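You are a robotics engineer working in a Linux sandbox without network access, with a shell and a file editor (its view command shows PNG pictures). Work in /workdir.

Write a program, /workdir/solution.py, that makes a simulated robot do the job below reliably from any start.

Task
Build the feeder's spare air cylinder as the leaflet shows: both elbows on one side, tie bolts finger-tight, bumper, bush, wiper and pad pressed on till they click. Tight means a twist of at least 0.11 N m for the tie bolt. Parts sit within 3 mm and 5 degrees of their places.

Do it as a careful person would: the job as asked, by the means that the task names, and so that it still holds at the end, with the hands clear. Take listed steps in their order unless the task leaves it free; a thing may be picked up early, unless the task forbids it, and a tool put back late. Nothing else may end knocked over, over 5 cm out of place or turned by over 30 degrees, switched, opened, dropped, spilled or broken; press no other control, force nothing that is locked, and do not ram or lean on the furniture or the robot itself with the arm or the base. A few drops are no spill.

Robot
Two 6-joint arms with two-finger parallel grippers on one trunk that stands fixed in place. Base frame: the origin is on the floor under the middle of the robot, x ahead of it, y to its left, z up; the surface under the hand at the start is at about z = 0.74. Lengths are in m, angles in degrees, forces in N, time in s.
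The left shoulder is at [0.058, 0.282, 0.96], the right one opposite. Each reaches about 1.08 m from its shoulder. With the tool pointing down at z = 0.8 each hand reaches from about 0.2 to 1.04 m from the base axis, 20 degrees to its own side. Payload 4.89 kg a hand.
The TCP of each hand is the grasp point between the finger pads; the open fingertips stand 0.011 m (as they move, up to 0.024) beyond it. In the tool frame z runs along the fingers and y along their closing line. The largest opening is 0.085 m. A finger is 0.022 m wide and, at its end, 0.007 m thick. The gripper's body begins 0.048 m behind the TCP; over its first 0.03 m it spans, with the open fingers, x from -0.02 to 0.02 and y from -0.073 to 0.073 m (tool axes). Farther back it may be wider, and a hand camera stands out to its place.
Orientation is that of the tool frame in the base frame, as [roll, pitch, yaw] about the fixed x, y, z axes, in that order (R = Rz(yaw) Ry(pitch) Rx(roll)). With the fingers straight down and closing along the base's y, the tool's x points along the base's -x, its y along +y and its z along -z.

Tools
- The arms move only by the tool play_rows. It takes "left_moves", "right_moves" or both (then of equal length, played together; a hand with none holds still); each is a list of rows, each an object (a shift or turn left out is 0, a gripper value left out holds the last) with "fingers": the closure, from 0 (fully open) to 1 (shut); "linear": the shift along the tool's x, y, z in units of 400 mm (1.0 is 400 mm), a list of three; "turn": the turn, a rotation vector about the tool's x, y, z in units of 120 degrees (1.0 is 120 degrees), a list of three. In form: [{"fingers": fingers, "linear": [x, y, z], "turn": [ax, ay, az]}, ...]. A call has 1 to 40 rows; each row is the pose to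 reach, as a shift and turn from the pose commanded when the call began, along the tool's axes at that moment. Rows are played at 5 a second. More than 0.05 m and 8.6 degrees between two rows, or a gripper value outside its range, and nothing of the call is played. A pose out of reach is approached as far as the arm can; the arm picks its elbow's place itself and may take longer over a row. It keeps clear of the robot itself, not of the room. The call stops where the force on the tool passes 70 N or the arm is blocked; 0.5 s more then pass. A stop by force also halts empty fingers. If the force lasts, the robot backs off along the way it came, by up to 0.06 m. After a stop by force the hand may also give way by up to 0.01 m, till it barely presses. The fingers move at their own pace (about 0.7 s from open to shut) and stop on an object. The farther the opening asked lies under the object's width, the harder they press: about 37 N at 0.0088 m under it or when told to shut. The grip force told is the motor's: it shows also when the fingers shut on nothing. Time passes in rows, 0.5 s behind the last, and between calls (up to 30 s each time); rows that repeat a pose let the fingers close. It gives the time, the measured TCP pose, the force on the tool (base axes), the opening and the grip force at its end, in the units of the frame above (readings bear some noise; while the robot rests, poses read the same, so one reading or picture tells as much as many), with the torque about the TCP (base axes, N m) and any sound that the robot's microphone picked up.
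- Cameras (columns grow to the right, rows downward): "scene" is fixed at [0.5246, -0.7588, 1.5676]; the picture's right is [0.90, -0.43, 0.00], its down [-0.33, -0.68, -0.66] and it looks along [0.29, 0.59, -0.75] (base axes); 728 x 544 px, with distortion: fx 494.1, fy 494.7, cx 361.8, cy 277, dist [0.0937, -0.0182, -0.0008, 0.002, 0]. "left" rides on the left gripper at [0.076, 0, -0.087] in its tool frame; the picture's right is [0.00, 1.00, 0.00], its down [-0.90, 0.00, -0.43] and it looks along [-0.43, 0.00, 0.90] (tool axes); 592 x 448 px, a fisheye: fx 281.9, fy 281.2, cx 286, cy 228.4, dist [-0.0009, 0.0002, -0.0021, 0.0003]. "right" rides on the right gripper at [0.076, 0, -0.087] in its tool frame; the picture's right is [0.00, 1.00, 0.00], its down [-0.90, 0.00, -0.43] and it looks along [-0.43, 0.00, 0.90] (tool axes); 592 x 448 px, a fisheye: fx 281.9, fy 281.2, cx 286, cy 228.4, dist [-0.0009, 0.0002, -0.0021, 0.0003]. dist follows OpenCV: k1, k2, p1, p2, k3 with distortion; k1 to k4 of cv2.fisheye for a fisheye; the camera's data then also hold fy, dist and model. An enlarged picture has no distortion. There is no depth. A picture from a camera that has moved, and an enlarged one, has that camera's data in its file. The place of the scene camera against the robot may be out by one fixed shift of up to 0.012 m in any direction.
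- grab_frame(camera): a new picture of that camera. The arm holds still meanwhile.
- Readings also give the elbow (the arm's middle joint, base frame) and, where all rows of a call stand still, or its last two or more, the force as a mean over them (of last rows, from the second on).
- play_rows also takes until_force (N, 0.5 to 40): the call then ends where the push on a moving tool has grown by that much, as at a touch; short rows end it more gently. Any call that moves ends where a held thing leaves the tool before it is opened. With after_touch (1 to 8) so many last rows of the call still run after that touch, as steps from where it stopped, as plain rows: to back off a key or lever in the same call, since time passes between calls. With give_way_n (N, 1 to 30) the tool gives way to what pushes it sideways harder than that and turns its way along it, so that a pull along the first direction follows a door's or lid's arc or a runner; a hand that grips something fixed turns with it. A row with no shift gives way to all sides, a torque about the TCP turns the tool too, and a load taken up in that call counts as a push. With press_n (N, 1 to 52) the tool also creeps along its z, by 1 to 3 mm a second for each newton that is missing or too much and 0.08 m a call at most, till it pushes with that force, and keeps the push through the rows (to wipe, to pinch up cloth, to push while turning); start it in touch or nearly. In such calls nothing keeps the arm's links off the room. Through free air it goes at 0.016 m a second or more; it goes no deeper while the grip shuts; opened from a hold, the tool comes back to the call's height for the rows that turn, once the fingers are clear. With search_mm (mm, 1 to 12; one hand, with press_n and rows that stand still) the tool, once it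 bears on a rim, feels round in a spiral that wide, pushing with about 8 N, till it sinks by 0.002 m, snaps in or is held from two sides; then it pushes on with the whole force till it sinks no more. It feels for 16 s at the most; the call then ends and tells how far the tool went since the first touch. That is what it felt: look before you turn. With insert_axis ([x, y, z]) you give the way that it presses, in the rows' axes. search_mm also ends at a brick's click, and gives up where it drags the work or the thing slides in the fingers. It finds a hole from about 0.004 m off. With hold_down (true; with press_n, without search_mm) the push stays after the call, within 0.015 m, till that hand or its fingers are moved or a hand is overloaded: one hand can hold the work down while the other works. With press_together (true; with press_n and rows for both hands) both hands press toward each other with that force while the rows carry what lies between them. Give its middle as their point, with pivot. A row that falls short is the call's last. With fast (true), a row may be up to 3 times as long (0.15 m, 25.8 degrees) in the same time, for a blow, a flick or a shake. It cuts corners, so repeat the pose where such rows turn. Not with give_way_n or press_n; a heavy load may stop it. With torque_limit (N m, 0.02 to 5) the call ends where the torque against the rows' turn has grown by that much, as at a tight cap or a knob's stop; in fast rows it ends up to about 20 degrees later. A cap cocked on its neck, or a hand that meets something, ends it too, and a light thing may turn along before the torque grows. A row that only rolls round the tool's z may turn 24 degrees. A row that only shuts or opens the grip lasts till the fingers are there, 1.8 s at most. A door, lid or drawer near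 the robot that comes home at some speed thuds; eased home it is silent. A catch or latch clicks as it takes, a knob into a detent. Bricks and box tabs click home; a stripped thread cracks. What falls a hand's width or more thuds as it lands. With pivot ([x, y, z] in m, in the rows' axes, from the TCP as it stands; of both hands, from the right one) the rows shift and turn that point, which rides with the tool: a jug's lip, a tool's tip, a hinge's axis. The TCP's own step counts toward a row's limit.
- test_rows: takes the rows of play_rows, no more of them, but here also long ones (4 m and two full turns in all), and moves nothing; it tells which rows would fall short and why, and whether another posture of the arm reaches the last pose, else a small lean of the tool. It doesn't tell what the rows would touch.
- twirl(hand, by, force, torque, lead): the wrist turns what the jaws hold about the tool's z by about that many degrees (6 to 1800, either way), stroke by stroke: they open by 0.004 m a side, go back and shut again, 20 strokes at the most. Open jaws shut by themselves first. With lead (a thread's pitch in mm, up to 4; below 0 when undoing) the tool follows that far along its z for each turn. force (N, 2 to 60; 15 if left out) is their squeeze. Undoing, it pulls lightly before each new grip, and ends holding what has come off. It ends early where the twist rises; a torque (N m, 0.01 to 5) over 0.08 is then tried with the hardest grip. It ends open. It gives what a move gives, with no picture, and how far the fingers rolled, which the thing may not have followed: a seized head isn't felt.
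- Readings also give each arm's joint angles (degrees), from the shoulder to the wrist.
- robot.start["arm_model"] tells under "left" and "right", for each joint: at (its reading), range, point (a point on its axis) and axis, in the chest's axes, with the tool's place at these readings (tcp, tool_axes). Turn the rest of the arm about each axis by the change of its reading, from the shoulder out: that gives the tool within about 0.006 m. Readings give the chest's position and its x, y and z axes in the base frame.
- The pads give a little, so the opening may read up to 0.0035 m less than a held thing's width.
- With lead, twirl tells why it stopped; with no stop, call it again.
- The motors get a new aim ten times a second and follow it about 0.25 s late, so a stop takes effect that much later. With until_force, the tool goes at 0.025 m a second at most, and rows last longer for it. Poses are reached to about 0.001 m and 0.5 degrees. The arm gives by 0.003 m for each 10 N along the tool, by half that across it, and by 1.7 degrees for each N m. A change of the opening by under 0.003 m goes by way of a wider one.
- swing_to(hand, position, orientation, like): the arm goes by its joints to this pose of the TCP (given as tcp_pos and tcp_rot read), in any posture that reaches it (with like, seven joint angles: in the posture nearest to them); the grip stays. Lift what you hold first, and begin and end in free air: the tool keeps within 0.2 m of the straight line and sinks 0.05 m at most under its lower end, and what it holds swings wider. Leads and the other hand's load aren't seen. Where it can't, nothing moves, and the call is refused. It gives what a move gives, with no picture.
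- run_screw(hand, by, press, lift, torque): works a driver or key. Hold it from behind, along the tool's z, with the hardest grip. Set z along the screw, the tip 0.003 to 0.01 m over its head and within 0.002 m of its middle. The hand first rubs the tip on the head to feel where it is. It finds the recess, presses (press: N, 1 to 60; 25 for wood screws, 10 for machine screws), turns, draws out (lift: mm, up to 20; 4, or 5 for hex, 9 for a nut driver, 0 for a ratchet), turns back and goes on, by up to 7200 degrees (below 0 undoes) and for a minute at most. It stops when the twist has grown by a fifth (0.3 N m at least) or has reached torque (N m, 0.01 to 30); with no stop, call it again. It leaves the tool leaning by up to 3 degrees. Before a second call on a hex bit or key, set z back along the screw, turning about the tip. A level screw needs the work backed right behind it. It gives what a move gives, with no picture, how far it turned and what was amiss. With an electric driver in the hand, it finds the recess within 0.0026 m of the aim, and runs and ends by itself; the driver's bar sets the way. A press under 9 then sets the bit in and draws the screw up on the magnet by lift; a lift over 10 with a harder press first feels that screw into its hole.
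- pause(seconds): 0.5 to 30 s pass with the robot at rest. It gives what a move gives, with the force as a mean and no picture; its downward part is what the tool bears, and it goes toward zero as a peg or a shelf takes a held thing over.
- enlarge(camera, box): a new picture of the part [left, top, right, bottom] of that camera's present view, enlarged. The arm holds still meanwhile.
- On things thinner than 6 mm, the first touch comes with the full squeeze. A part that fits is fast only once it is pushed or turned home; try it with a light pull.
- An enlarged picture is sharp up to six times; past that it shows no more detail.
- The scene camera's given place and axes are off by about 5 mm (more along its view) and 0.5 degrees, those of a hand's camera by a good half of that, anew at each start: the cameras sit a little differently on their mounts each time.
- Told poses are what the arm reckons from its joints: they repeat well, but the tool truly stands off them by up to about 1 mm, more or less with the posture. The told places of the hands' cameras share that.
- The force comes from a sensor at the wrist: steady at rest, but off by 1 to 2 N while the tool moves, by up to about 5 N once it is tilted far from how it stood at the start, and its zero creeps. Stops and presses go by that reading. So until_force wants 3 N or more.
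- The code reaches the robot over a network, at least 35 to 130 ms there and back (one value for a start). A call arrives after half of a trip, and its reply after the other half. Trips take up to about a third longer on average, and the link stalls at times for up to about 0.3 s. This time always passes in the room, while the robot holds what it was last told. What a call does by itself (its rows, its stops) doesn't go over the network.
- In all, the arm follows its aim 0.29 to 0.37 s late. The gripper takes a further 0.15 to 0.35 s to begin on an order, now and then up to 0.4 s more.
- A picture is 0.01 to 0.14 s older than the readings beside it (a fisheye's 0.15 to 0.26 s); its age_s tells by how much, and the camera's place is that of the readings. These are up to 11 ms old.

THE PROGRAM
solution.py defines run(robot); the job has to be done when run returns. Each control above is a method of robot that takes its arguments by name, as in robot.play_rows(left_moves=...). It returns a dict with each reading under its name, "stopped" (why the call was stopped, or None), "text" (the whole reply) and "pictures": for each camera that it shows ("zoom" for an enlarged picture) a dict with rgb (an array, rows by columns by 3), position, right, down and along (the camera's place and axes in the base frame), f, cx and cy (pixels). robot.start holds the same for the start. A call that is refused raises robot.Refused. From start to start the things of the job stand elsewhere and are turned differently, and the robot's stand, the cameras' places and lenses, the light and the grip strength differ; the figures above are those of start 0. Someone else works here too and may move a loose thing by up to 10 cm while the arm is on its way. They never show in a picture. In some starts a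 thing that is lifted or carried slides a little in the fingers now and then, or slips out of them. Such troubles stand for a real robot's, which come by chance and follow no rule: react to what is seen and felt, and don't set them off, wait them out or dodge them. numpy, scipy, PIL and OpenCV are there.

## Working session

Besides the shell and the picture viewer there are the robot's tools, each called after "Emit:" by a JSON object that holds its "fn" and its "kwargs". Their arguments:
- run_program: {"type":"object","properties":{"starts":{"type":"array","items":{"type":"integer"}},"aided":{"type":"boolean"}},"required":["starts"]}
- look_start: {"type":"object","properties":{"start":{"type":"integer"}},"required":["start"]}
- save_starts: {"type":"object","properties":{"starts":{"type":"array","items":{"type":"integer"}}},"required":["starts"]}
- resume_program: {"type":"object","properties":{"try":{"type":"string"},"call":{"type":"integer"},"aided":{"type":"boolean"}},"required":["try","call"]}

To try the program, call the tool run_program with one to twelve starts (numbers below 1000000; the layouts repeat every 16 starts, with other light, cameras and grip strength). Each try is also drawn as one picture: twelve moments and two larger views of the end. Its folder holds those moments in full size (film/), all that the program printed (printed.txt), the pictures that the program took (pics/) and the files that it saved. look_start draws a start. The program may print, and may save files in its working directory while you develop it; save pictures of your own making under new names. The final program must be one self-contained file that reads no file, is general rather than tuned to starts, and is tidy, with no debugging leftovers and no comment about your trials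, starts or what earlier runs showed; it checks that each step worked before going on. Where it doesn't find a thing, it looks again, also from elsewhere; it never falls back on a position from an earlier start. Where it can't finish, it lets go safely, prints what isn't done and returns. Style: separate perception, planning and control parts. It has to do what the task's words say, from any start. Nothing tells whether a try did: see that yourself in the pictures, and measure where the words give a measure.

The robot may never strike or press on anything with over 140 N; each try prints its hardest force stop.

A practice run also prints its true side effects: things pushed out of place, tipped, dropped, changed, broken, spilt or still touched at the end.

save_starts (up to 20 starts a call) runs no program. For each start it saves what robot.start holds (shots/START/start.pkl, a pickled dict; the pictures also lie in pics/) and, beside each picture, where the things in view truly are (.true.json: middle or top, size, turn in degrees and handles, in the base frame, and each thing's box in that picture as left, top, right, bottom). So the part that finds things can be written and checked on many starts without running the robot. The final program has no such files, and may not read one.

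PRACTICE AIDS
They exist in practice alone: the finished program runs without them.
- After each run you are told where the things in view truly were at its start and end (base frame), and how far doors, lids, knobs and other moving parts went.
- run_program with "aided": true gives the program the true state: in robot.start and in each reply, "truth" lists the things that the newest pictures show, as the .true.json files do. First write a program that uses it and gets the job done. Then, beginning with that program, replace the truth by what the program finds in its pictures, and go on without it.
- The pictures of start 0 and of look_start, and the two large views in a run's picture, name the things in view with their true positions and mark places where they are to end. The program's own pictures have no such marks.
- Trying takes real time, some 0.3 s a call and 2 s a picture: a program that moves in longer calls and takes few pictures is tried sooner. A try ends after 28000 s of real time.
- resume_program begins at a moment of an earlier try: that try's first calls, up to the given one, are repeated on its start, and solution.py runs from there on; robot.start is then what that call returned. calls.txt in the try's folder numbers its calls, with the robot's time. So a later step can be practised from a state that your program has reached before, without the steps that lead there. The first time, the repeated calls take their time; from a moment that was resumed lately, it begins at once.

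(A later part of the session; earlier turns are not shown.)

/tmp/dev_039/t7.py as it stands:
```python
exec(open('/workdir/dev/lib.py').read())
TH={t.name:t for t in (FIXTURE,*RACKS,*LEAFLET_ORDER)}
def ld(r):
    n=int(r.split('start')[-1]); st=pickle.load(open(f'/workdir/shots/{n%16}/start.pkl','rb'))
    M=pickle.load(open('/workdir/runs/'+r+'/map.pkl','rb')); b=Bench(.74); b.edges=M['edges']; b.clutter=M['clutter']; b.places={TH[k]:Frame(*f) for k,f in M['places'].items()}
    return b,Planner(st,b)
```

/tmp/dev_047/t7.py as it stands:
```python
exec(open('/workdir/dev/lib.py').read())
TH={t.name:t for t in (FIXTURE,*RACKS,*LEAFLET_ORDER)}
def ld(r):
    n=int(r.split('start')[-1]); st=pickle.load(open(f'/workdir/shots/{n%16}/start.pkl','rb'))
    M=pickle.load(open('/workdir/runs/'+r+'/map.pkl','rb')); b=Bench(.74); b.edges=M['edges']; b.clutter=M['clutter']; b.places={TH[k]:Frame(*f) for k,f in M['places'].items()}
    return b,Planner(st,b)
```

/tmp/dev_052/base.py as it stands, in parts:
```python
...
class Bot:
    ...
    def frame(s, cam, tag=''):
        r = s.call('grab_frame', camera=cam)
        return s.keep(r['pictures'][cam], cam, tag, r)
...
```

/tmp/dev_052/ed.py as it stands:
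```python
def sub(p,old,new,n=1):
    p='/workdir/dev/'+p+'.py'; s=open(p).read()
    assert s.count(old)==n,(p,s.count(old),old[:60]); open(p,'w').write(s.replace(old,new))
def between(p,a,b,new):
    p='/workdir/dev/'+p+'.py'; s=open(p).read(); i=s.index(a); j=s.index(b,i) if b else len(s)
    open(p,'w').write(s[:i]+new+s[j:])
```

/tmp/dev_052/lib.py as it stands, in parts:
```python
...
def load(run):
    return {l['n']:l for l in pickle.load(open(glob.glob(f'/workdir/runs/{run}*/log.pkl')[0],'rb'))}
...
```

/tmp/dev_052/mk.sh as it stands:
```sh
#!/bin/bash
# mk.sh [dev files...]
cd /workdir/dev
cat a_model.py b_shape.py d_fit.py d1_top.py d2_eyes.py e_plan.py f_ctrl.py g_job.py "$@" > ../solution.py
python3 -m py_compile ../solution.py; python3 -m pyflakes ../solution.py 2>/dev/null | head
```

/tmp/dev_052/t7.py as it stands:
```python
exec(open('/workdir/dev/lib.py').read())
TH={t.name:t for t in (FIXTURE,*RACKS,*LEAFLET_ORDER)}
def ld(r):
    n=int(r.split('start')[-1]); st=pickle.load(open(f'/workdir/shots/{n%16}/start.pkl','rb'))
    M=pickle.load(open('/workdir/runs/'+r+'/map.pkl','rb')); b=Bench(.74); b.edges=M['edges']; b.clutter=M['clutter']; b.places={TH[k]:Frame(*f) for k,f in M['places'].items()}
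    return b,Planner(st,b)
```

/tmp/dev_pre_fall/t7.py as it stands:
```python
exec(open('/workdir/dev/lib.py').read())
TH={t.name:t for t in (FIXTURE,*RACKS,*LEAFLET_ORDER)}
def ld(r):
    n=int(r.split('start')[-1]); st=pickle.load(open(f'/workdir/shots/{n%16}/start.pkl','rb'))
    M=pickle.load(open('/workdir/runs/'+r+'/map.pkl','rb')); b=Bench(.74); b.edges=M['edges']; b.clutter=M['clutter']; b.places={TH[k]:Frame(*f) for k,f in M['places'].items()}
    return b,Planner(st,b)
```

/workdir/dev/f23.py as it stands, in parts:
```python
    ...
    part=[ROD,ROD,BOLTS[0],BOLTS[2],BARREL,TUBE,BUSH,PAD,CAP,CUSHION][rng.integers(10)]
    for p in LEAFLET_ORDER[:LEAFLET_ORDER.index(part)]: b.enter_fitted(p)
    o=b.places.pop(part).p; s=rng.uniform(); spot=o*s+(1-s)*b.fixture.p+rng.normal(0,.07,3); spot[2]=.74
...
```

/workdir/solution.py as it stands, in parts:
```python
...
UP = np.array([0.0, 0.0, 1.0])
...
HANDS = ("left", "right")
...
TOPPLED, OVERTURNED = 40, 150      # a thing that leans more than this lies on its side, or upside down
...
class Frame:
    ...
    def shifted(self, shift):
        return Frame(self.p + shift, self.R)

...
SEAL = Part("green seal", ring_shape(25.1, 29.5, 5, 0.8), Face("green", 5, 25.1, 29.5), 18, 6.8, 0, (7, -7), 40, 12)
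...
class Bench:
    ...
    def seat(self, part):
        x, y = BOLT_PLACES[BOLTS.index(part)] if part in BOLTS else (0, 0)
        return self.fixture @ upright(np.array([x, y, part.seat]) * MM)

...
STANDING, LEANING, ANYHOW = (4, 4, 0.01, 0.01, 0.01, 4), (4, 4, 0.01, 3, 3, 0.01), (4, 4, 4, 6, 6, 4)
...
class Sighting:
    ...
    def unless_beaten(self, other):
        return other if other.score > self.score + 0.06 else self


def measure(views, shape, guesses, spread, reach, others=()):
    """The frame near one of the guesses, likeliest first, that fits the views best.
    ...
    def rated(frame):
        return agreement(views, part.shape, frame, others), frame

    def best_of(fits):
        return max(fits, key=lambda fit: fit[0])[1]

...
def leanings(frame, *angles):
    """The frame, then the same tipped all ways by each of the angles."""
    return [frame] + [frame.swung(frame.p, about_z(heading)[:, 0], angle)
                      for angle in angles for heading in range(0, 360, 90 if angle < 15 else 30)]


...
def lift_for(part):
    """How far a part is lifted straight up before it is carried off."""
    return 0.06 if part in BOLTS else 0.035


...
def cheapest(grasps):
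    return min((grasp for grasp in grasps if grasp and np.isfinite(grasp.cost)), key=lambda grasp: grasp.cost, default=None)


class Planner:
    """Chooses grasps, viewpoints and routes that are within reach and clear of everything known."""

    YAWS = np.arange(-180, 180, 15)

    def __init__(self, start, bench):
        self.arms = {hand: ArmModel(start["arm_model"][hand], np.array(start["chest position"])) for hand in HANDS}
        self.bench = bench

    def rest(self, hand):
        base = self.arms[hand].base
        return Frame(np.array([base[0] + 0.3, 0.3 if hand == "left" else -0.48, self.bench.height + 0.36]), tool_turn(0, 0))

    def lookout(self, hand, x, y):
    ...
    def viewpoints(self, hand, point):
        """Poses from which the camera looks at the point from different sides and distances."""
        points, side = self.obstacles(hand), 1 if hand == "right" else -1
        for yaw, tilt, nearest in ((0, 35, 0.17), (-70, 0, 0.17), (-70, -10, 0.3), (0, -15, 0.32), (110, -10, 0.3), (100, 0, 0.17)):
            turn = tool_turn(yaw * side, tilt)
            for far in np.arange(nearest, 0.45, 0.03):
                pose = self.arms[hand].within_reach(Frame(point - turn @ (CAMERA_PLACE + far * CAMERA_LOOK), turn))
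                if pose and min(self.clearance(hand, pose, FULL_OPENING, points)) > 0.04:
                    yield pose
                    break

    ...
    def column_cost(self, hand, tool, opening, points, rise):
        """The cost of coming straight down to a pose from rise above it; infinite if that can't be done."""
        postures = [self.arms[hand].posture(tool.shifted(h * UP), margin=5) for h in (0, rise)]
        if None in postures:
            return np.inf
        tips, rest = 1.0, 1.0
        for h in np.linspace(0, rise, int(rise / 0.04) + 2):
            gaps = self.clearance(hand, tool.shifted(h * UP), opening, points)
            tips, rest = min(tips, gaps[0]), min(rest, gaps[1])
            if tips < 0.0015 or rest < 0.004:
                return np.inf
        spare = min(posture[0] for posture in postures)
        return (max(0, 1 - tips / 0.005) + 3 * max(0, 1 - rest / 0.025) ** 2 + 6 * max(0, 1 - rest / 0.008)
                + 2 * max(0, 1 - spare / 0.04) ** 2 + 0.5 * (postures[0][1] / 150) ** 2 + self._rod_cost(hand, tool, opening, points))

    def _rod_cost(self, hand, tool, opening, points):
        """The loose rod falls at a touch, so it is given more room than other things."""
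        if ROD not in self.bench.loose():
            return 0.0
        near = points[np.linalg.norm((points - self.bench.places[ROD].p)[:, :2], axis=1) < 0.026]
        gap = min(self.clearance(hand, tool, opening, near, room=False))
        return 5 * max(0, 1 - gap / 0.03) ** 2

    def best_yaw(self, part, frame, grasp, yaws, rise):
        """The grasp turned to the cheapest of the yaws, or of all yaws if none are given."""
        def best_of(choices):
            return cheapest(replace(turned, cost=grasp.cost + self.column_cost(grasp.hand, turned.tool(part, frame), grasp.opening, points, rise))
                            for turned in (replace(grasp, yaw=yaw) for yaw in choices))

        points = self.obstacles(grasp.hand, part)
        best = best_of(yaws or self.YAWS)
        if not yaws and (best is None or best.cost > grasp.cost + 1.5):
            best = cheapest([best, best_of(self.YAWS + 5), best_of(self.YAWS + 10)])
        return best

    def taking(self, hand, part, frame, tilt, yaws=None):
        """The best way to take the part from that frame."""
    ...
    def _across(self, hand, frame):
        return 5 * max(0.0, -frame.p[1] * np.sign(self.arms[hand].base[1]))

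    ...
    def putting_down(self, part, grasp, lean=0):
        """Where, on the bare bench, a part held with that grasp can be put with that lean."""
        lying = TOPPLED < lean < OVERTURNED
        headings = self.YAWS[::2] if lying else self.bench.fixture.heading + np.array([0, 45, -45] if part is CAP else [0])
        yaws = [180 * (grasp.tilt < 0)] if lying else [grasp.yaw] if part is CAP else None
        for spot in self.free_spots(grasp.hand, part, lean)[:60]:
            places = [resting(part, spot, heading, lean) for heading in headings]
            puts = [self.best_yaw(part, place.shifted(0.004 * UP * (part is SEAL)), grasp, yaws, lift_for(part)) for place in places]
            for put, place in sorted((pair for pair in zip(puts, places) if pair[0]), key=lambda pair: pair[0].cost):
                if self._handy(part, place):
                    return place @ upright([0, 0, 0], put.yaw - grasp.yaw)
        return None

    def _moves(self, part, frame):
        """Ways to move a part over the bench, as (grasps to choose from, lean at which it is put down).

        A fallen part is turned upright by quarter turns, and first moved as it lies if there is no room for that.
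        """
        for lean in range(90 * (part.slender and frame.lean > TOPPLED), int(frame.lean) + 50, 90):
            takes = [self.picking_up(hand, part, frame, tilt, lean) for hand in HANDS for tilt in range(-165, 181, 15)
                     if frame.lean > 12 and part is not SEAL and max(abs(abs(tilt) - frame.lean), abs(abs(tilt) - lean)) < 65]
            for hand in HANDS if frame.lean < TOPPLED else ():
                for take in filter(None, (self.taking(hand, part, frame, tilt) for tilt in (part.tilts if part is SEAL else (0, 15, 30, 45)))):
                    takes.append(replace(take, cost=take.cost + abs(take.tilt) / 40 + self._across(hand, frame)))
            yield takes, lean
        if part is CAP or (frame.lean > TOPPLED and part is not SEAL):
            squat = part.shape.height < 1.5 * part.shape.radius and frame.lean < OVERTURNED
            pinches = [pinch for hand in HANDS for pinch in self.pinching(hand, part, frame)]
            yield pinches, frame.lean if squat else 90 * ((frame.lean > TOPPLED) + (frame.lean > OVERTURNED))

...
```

```bash
cd /workdir; export OMP_NUM_THREADS=1; grep -n "map" dev/spy.py | head; python3 - <<'E'
import pickle
for s in range(124,136):
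    M=pickle.load(open(f'/workdir/runs/052_start{s}/map.pkl','rb')); print(s,len(M['places']),end='; ')
E
sed -i 's/^    for p in LEAFLET_ORDER\[:LEAFLET/    if len(b.places)<19: continue\n&/' dev/f23.py
(python3 dev/f23.py 3 400 > /tmp/o1.txt 2>&1 &  python3 dev/f23.py 4 400 > /tmp/o2.txt 2>&1; wait); cat /tmp/o1.txt /tmp/o2.txt | wc -l; grep -h '!!\|Error' /tmp/o1.txt /tmp/o2.txt; tail -3 /tmp/o1.txt
```

```text
38:        pickle.dump(dict(edges=b.edges, clutter=b.clutter, places={t.name: (f.p, f.R) for t, f in b.places.items()}), open('map.pkl' if s.surveys == 1 else f'map{s.surveys}.pkl', 'wb'))
124 19; 125 19; 126 18; 127 19; 128 19; 129 18; 130 19; 131 19; 132 19; 133 19; 134 19; 135 17; 189
!! 052_start127 red pusher pad [ 1.087 -0.412] 0 0 ['NONE'] 2
 052_start131 front cap [ 0.537 -0.187] 180 -18 ['G90', 'G0', 'ok'] 3
 052_start131 flanged bush [ 0.561 -0.057] 180 85 ['G90', 'G0', 'ok'] 4
 052_start132 black cushion [ 0.873 -0.061] 90 -110 ['P90', 'G0', 'ok'] 25
```

```bash
cd /workdir; sed -n 1,45p dev/a_model.py; grep -n "#DEV" -B22 -A6 dev/d_fit.py; grep -n "DEV\|print(" dev/[a-g]*_*.py; awk 'length>130{print FILENAME": "FNR": "length}' dev/[a-g]*_*.py
```

```text
"""Builds the spare air cylinder on its fixture, step by step as the leaflet shows.

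Parts: geometry (shapes of things and of the robot), perception, planning, control, job.
Lengths are in metres and angles in degrees unless a name or a table says otherwise.
"""
from copy import copy
from dataclasses import dataclass, replace
from itertools import product

import cv2
import numpy as np
from scipy.spatial import cKDTree
from scipy.spatial.transform import Rotation

# ======================================================================================
# Geometry
# ======================================================================================

MM = 0.001
UP = np.array([0.0, 0.0, 1.0])
TOOL_DOWN = np.diag([-1.0, 1.0, -1.0])
HANDS = ("left", "right")
BENCH_HEIGHT = 0.74
FULL_OPENING = 0.085
TOPPLED, OVERTURNED = 40, 150      # a thing that leans more than this lies on its side, or upside down
CAMERA_PLACE = np.array([0.076, 0.0, -0.087])
CAMERA_LOOK = np.array([-0.43, 0.0, 0.903])


def unit(v):
    return v / (np.linalg.norm(v, axis=-1, keepdims=True) + 1e-12)


def about_z(angle):
    c, s = np.cos(np.radians(angle)), np.sin(np.radians(angle))
    return np.array([[c, -s, 0.0], [s, c, 0.0], [0.0, 0.0, 1.0]])


def angle_between(a, b):
    return float(np.degrees(np.arccos(np.clip(unit(a) @ unit(b), -1, 1))))


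def wrapped(angle, period=360.0):
    return (angle + period / 2) % period - period / 2

266-    def score(self):
267-        return (self.support + self.detail) / 2
268-
269-    def unless_beaten(self, other):
270-        return other if other.score > self.score + 0.06 else self
271-
272-
273-def measure(views, shape, guesses, spread, reach, others=()):
274-    """The frame near one of the guesses, likeliest first, that fits the views best.
275-
276-    A last value lets the thing look a little nearer or farther than it is.
277-    """
278-    spread = np.r_[np.array(spread[:3]) * MM, np.radians(spread[3:]), 1.3 * MM]
279-    sightings = []
280-    for guess in guesses:
281-        sights = [unit(view.frame.p - guess.to_world(0.8 * shape.height * UP)) for view in views]
282-
283-        def frames_of(values):
284-            return [guess.nudged(values[:6]).shifted(values[6] * sight) for sight in sights]
285-
286-        step, *shares = fit_edges(views, shape, frames_of, spread, reach, others)
287-        sightings.append(Sighting(guess.nudged(step[:6]), *(shares if abs(step[6]) < 8 * MM else [0.0])))
288:        sightings[-1].depth = step[6] #DEV
289-        if sightings[-1].score > 0.8:
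290-            break
291-    return sightings[0].unless_beaten(max(sightings, key=lambda sighting: sighting.score))
292-
293-
294-def turned_to_elbow(views, thing, frame):
dev/d_fit.py:288:        sightings[-1].depth = step[6] #DEV
dev/g_job.py:337:                print(f"Trying again: {trouble}.")
dev/g_job.py:360:                print(f"Trying again: {trouble}.")
dev/g_job.py:383:            print(f"Stopped: {trouble}.")
dev/g_job.py:385:    print("Not done: " + "; ".join(undone) + "." if undone else "The cylinder is built.")
dev/d2_eyes.py: 129: 132
dev/e_plan.py: 236: 132
dev/e_plan.py: 289: 134
dev/e_plan.py: 302: 146
dev/e_plan.py: 421: 133
dev/e_plan.py: 436: 143
```

```bash
cd /workdir; cat dev/d2_eyes.py; sed -n 245,310p dev/b_shape.py; grep -n "DEV\|last_fit\|LAST" dev/spy.py dev/rec.py dev/dbg.py
```

```text
def leanings(frame, *angles):
    """The frame, then the same tipped all ways by each of the angles."""
    return [frame] + [frame.swung(frame.p, about_z(heading)[:, 0], angle)
                      for angle in angles for heading in range(0, 360, 90 if angle < 15 else 30)]


class Eyes:
    """Takes pictures with the hand cameras and measures things in them."""

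    def __init__(self, robot, bench):
        self.robot, self.bench = robot, bench
        self.mounts = {hand: np.zeros(6) for hand in HANDS}
        self.teals = {hand: [] for hand in HANDS}

    def _view(self, arm, picture):
        frame = Frame(arm.tool.to_world(CAMERA_PLACE), told_frame(picture).R).nudged(self.mounts[arm.hand])
        view = View(picture, arm.hand, frame, (Gripper(arm.opening, 0.7 * MM), arm.tool))
        if view.model == "fisheye":
            self.teals[arm.hand].append(view.bench_colour(self.bench.height))
        view.balance(np.median(self.teals[arm.hand], axis=0))
        return view

    def wide(self, arm):
        arm.wait()
        return self._view(arm, self.robot.grab_frame(camera=arm.hand)["pictures"][arm.hand])

    def close_up(self, arm, shape, frame, margin, heights=(-1, 1)):
        """An enlarged picture of the shape between two heights, with a margin round it."""
        arm.wait()
        look = unit(CAMERA_LOOK)
        mount = Frame(CAMERA_PLACE, np.array([[0, 1, 0], np.cross(look, [0, 1, 0]), look]).T)
        camera = Camera(self.robot.start["pictures"][arm.hand], arm.tool @ mount.nudged(self.mounts[arm.hand]))
        skin = shape.skin[(shape.skin[:, 2] >= heights[0]) & (shape.skin[:, 2] <= heights[1])]
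        points = frame.to_world(skin[::3])[:, None] + margin * np.vstack([np.eye(3), -np.eye(3)])
        pixels = np.clip(camera.project(points.reshape(-1, 3)), 0, camera.size)
        half = np.clip(np.ptp(pixels, axis=0).max() / 2, camera.size[0] / 12, camera.size[1] / 2)
        middle = np.clip((pixels.min(0) + pixels.max(0)) / 2, half, camera.size - half)
        box = [int(round(edge)) for edge in np.r_[middle - half, middle + half]]
        return self._view(arm, self.robot.enlarge(camera=arm.hand, box=box)["pictures"]["zoom"])

    def calibrate(self, hand, views):
        """Finds how the camera sits on its mount, and the fixture, from views all round the fixture."""
        def fixture(values):
            return self.bench.fixture.nudged(np.r_[values[:3], 0, 0, values[3]])

        def frames_of(values):
            return [view.frame @ view.frame.nudged(values[4:]).inverse() @ fixture(values) for view in views]

        spread = [0.01, 0.01, 0.0002, 0.03] + [0.003] * 3 + [0.003] * 3
        values, support = None, 0.0
        for reach in (0.016, 0.004, 0.001):
            values, support, _ = fit_edges(views, FIXTURE.shape, frames_of, spread, reach, self.bench.bodies(FIXTURE), values)
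        self.mounts[hand] = self.mounts[hand] + values[4:]
        return Sighting(fixture(values), support)

    def missing(self, view):
        """The loose things in whose places on the map the view shows bare bench."""
        gone = []
        for thing in self.bench.loose():
            frame = self.bench.places[thing]
            if thing not in BOLTS and unit(view.frame.p - frame.p)[2] > 0.7 and frame.lean < 4:
                bare = view.colour_share(frame.to_world(thing.face.points()), "teal", self.bench.bodies(thing))
                if (bare or 0.0) > (0.2 if thing in RACKS else 0.65):
                    gone.append(thing)
        return gone

    def _doubted(self, view, part, sighting):
        """The sighting, with no support left if the part's colour, however lit, or the cap's elbow is not there."""
        points, others = sighting.frame.to_world(part.face.points()), self.bench.bodies(part)
        share = view.colour_share(points, part.face.colour, others, (0.5, 0.5, 1 if part.face.colour == "black" else 6))
        collar = view.collar_contrast(sighting.frame, others) if part is CAP else None
        return sighting if (share is None or share > 0.1) and (collar is None or collar > 0.1) else Sighting(sighting.frame, 0.0)

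    def standing(self, arm, part):
        """Measures a part near where the map has it."""
        frame, others = self.bench.places[part], self.bench.bodies(part)
        view = self.close_up(arm, part.shape, frame, 0.012)
        if frame.lean > TOPPLED:
            return measure([view], part.shape, [frame], UPRIGHT if frame.lean > OVERTURNED else LYING, 0.008, others)
        foot = min(self.bench.height + np.array([0, part.foot, part.seat]) * MM, key=lambda z: abs(z - frame.p[2]))
        if abs(foot - frame.p[2]) > 3 * MM and frame.lean < 4 and not self.bench.threaded(part, frame):
            foot = frame.p[2]
        level = upright(np.r_[frame.to_world(part.face.height * MM * UP)[:2], foot], frame.heading)
        if part in BOLTS:
            best = measure([view], part.shape, [frame, level], LEANING, 0.008, others)
        else:
            best = measure([view], part.shape, [level], UPRIGHT, 0.01, others)
        if best.support < 0.7 or frame.lean > 4 or abs(foot - frame.p[2]) > 3 * MM:
            best = best.unless_beaten(measure([view], part.shape, leanings(frame, 8, 22), ANYHOW, 0.008, others))
        return self._doubted(view, part, best)

    def around(self, arm, part, spot):
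        """An enlarged picture that shows the part, however it lies, if it is near the spot."""
        ball = block_shape(*[2 * part.shape.bulk / MM] * 3)
        return self.close_up(arm, ball, upright(spot - part.shape.bulk * UP), 0.012 + 0.3 * part.shape.height)

    def in_hand(self, arm):
        """Measures the held part, which may have slid or swung in the fingers; gives the view of its foot too."""
        part, held, tool = arm.part, arm.held, arm.tool
        grip = part.grip * MM + arm.grasp.offset[2]
        ends = [(grip - 0.01, grip + 0.03), (0, 0.026)] if part.slender else [(-1, 1)]
        views = [self.close_up(arm, part.shape, held, 0.012, heights) for heights in ends]
        pivot, step = held.to_world(grip * UP), min(6.0, np.degrees(0.004 / max(grip, MM)))
        slides = np.arange(0, min(part.shape.height - grip + 0.002, 0.025), 0.006)
        slips = sorted(((slide, k) for slide in slides for k in range(-6, 7)), key=lambda slip: slip[0] / 0.006 + abs(slip[1]))
        guesses = [held.swung(pivot, tool.R[:, 1], k * step).shifted(-slide * UP) for slide, k in slips]
        best = measure(views, part.shape, guesses, GRIPPED, 0.004, self.bench.bodies())
        sight, rise = best.frame.p - views[0].frame.p, best.frame.p[2] - held.p[2]
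        if abs(rise / unit(sight)[2]) < 1.5 * MM:
            best.frame = best.frame.shifted(-sight * rise / sight[2])
        return best, views[-1]

    def bolt_hole(self, arm, view):
        """How far the cap's hole for the held bolt lies beside the bolt's seat."""
        cap, seat = self.bench.seat(CAP), self.bench.seat(arm.part)
        others = self.bench.bodies(CAP) + [(BOLT_SHAPE, arm.held)]
        sighting = measure([view], CAP.shape, [cap], UPRIGHT, 0.003, others)
        return (sighting.frame.to_world(cap.to_local(seat.p)) - seat.p) * [1, 1, 0] * (sighting.support > 0.6)

    def at_seat(self, arm, part):
        """Measures a part that has been let go on the assembly."""
        seat, others = self.bench.seat(part), self.bench.bodies(part)
        view = self.close_up(arm, part.shape, seat, 0.015)
        best = measure([view], part.shape, [seat], SEATED, 0.002, others)
        if best.support < 0.75 or not self.bench.seated(part, best.frame):
            angle = min(10.0, np.degrees(0.005 / part.shape.height))
            best = best.unless_beaten(measure([view], part.shape, leanings(seat.shifted(0.005 * UP), angle), ANYHOW, 0.008, others))
        return self._doubted(view, part, best)
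    def __init__(self, opening, margin=0.0):
        w, tip = opening / 2, fingertip(opening)
        finger = np.array([[(-0.011, 0.011), (w, w + 0.0075), (tip - 0.038, tip)],
                           [(-0.011, 0.011), (w + 0.007, w + 0.014), (tip - 0.042, tip - 0.006)],
                           [(-0.0195, 0.0195), (w, w + 0.032), (tip - 0.058, tip - 0.039)],
                           [(-0.0195, 0.0195), (0.5 * w + 0.005, 0.061 + 0.3 * w), (-0.055, tip - 0.058)],
                           [(-0.0195, 0.0195), (-0.001, 0.065 + 0.2 * w), (-0.1, -0.048)]])
        other = finger.copy()
        other[:, 1] = -finger[:, 1, ::-1]
        self.boxes = np.vstack([finger, other]) + np.array([-margin, margin])

    def contains(self, points):
        return in_boxes(points, self.boxes)


class Bench:
    """The map: what is known of the bench and of the things on it."""

    WALL_GAP = 0.018

    def __init__(self, height):
        self.height = height
        self.edges = np.array([(0.3, 1.2), (-0.6, 0.6)])
        self.clutter = np.zeros((0, 3))
        self.places = {}
        self.fitted = set()

    @property
    def fixture(self):
        return self.places[FIXTURE]

    @property
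    def wall(self):
        return self.edges[1, 1] + self.WALL_GAP

    def loose(self):
        return [thing for thing in self.places if thing is not FIXTURE and thing not in self.fitted]

    def bodies(self, *without):
        return [(thing.shape, frame) for thing, frame in self.places.items() if thing not in without]

    def points(self, *without):
        return np.vstack([self.clutter] + [frame.to_world(shape.skin) for shape, frame in self.bodies(*without)])

    def seat(self, part):
        x, y = BOLT_PLACES[BOLTS.index(part)] if part in BOLTS else (0, 0)
        return self.fixture @ upright(np.array([x, y, part.seat]) * MM)

    def enter_fitted(self, part):
        self.places[part] = self.seat(part)
        self.fitted.add(part)

    def threaded(self, part, frame):
        """Whether the part, at that frame, is on the assembly."""
        x, y, z = self.seat(part).to_local(frame.p) / MM
        return np.hypot(x, y) < 8 and -5 < z < part.entry + 2 and frame.lean < 20

    def seated(self, part, frame):
        x, y, z = self.seat(part).to_local(frame.p)
        turn = wrapped(frame.heading - self.fixture.heading) if part is CAP else 0.0
        return np.linalg.norm([x, y, max(z, 0.0)]) < 3 * MM and max(frame.lean, abs(turn)) < 4.5

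    def on_peg(self, frame):
        return frame.lean < 4 and abs(frame.p[2] - self.height - SEAL.foot * MM) < 3 * MM
```

```bash
cd /workdir; export OMP_NUM_THREADS=1; grep -n "depth" dev/spy.py dev/rec.py dev/dbg.py dev/x4.py; python3 - <<'E'
exec(open('/workdir/dev/ed.py').read())
sub('d_fit','''        sightings[-1].depth = step[6] #DEV
''','')
sub('d2_eyes','''            angle = min(10.0, np.degrees(0.005 / part.shape.height))
            best = best.unless_beaten(measure([view], part.shape, leanings(seat.shifted(0.005 * UP), angle), ANYHOW, 0.008, others))
''','''            guesses = leanings(seat.shifted(0.005 * UP), min(10.0, np.degrees(0.005 / part.shape.height)))
            best = best.unless_beaten(measure([view], part.shape, guesses, ANYHOW, 0.008, others))
''')
sub('e_plan','''    YAWS = np.arange(-180, 180, 15)
''','''    YAWS = np.arange(-180, 180, 15)
    VIEWS = ((0, 35, 0.17), (-70, 0, 0.17), (-70, -10, 0.3), (0, -15, 0.32), (110, -10, 0.3), (100, 0, 0.17))
''')
sub('e_plan','''in ((0, 35, 0.17), (-70, 0, 0.17), (-70, -10, 0.3), (0, -15, 0.32), (110, -10, 0.3), (100, 0, 0.17)):''','in self.VIEWS:')
sub('e_plan','''(postures[0][1] / 150) ** 2 + self._rod_cost(''','''(postures[0][1] / 150) ** 2
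                + self._rod_cost(''')
sub('e_plan','''        def best_of(choices):
            return cheapest(replace(turned, cost=grasp.cost + self.column_cost(grasp.hand, turned.tool(part, frame), grasp.opening, points, rise))
                            for turned in (replace(grasp, yaw=yaw) for yaw in choices))
''','''        def rated(yaw):
            tool = replace(grasp, yaw=yaw).tool(part, frame)
            return replace(grasp, yaw=yaw, cost=grasp.cost + self.column_cost(grasp.hand, tool, grasp.opening, points, rise))
''')
sub('e_plan','''best = best_of(yaws or self.YAWS)''','''best = cheapest(map(rated, yaws or self.YAWS))''')
sub('e_plan','''cheapest([best, best_of(self.YAWS + 5), best_of(self.YAWS + 10)])''','''cheapest([best, *map(rated, self.YAWS + 5), *map(rated, self.YAWS + 10)])''')
sub('e_plan','''            puts = [self.best_yaw(part, place.shifted(0.004 * UP * (part is SEAL)), grasp, yaws, lift_for(part)) for place in places]
''','''            puts = [self.best_yaw(part, place.shifted(0.004 * UP * (part is SEAL)), grasp, yaws, lift_for(part))
                    for place in places]
''')
sub('e_plan','''            for hand in HANDS if frame.lean < TOPPLED else ():
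                for take in filter(None, (self.taking(hand, part, frame, tilt) for tilt in (part.tilts if part is SEAL else (0, 15, 30, 45)))):
                    takes.append(replace(take, cost=take.cost + abs(take.tilt) / 40 + self._across(hand, frame)))
''','''            for hand, tilt in product(HANDS, part.tilts if part is SEAL else (0, 15, 30, 45)):
                take = frame.lean < TOPPLED and self.taking(hand, part, frame, tilt)
                takes.append(take and replace(take, cost=take.cost + abs(tilt) / 40 + self._across(hand, frame)))
''')
E
dev/mk.sh; wc solution.py; python3 dev/f22.py; grep -n "open(\|pickle\|truth\|time\.\|import " solution.py
```

```text
  2357  14077 118686 solution.py
054_start30 0.482 0.255 179
  detour left -120 [0.476 0.262 0.764] 150.0 3.8
  take left 0.66 1.0
  route on True
054_start30 0.863 0.043 -101
  detour left -135 [0.476 0.262 0.764] 150.0 3.5
  take left 0.66 1.0
  route on True
054_start32 0.572 -0.353 -30
  detour right 60 [ 0.574 -0.346  0.764] -59.99999999999999 0.9
  take right 0.18 0.2
  route on True
054_start32 0.939 -0.017 26
  detour right 105 [ 0.574 -0.346  0.764] -59.99999999999999 0.8
  take right 0.18 0.2
  route on True
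6:from copy import copy
7:from dataclasses import dataclass, replace
8:from itertools import product
10:import cv2
11:import numpy as np
12:from scipy.spatial import cKDTree
13:from scipy.spatial.transform import Rotation
```

```bash
cd /workdir; export OMP_NUM_THREADS=1; python3 dev/f23.py 7 45 2>&1 | cut -c1-110; cp -r dev /tmp/dev_055; cp solution.py /tmp/solution_055.py; tail -14 solution.py
```

```text
 052_start132 front cap [ 0.728 -0.456] 180 116 ['G90', 'G0', 'ok'] 1
 052_start133 barrel [ 0.506 -0.014] 90 176 ['G0', 'ok'] 1
 052_start128 barrel [ 0.852 -0.16 ] 0 0 ['ok'] 0
 052_start132 flanged bush [ 0.641 -0.113] 90 -50 ['G0', 'ok'] 12
 052_start128 tie bolt 3 [ 0.871 -0.387] 90 64 ['G90', 'ok'] 2
 052_start131 white stop tube [0.765 0.088] 90 -12 ['G90', 'G0', 'ok'] 12
 052_start133 front cap [ 0.496 -0.086] 0 0 ['ok'] 0
 052_start125 white stop tube [0.536 0.142] 90 136 ['G0', 'ok'] 2
 052_start133 front cap [ 0.476 -0.066] 180 -107 ['G90', 'G0', 'ok'] 1
 052_start124 black cushion [0.685 0.025] 90 -172 ['G0', 'ok'] 1
!! 052_start124 tie bolt 1 [ 1.008 -0.288] 90 -66 ['NONE'] 0
 052_start134 barrel [0.803 0.039] 0 0 ['ok'] 0
 052_start134 flanged bush [ 0.691 -0.208] 180 -84 ['G90', 'G0', 'ok'] 5
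 052_start130 tie bolt 1 [0.778 0.03 ] 90 52 ['G90', 'ok'] 2
 052_start132 piston rod [1.05  0.328] 90 -38 ['P90', 'ok'] 2
 052_start133 piston rod [0.425 0.068] 90 117 ['ok'] 1
 052_start128 black cushion [0.672 0.054] 90 -19 ['G90', 'G0', 'ok'] 11
        self.free_hands()
        for hand in HANDS:
            self.park(hand)


def run(robot):
    job = Job(robot)
    for stage in (job.build, job.leave):
        try:
            stage()
        except Trouble as trouble:
            print(f"Stopped: {trouble}.")
    undone = [f"the {part.name} is not fitted" for part in LEAFLET_ORDER if part not in job.bench.fitted] + job.unfinished
    print("Not done: " + "; ".join(undone) + "." if undone else "The cylinder is built.")
```

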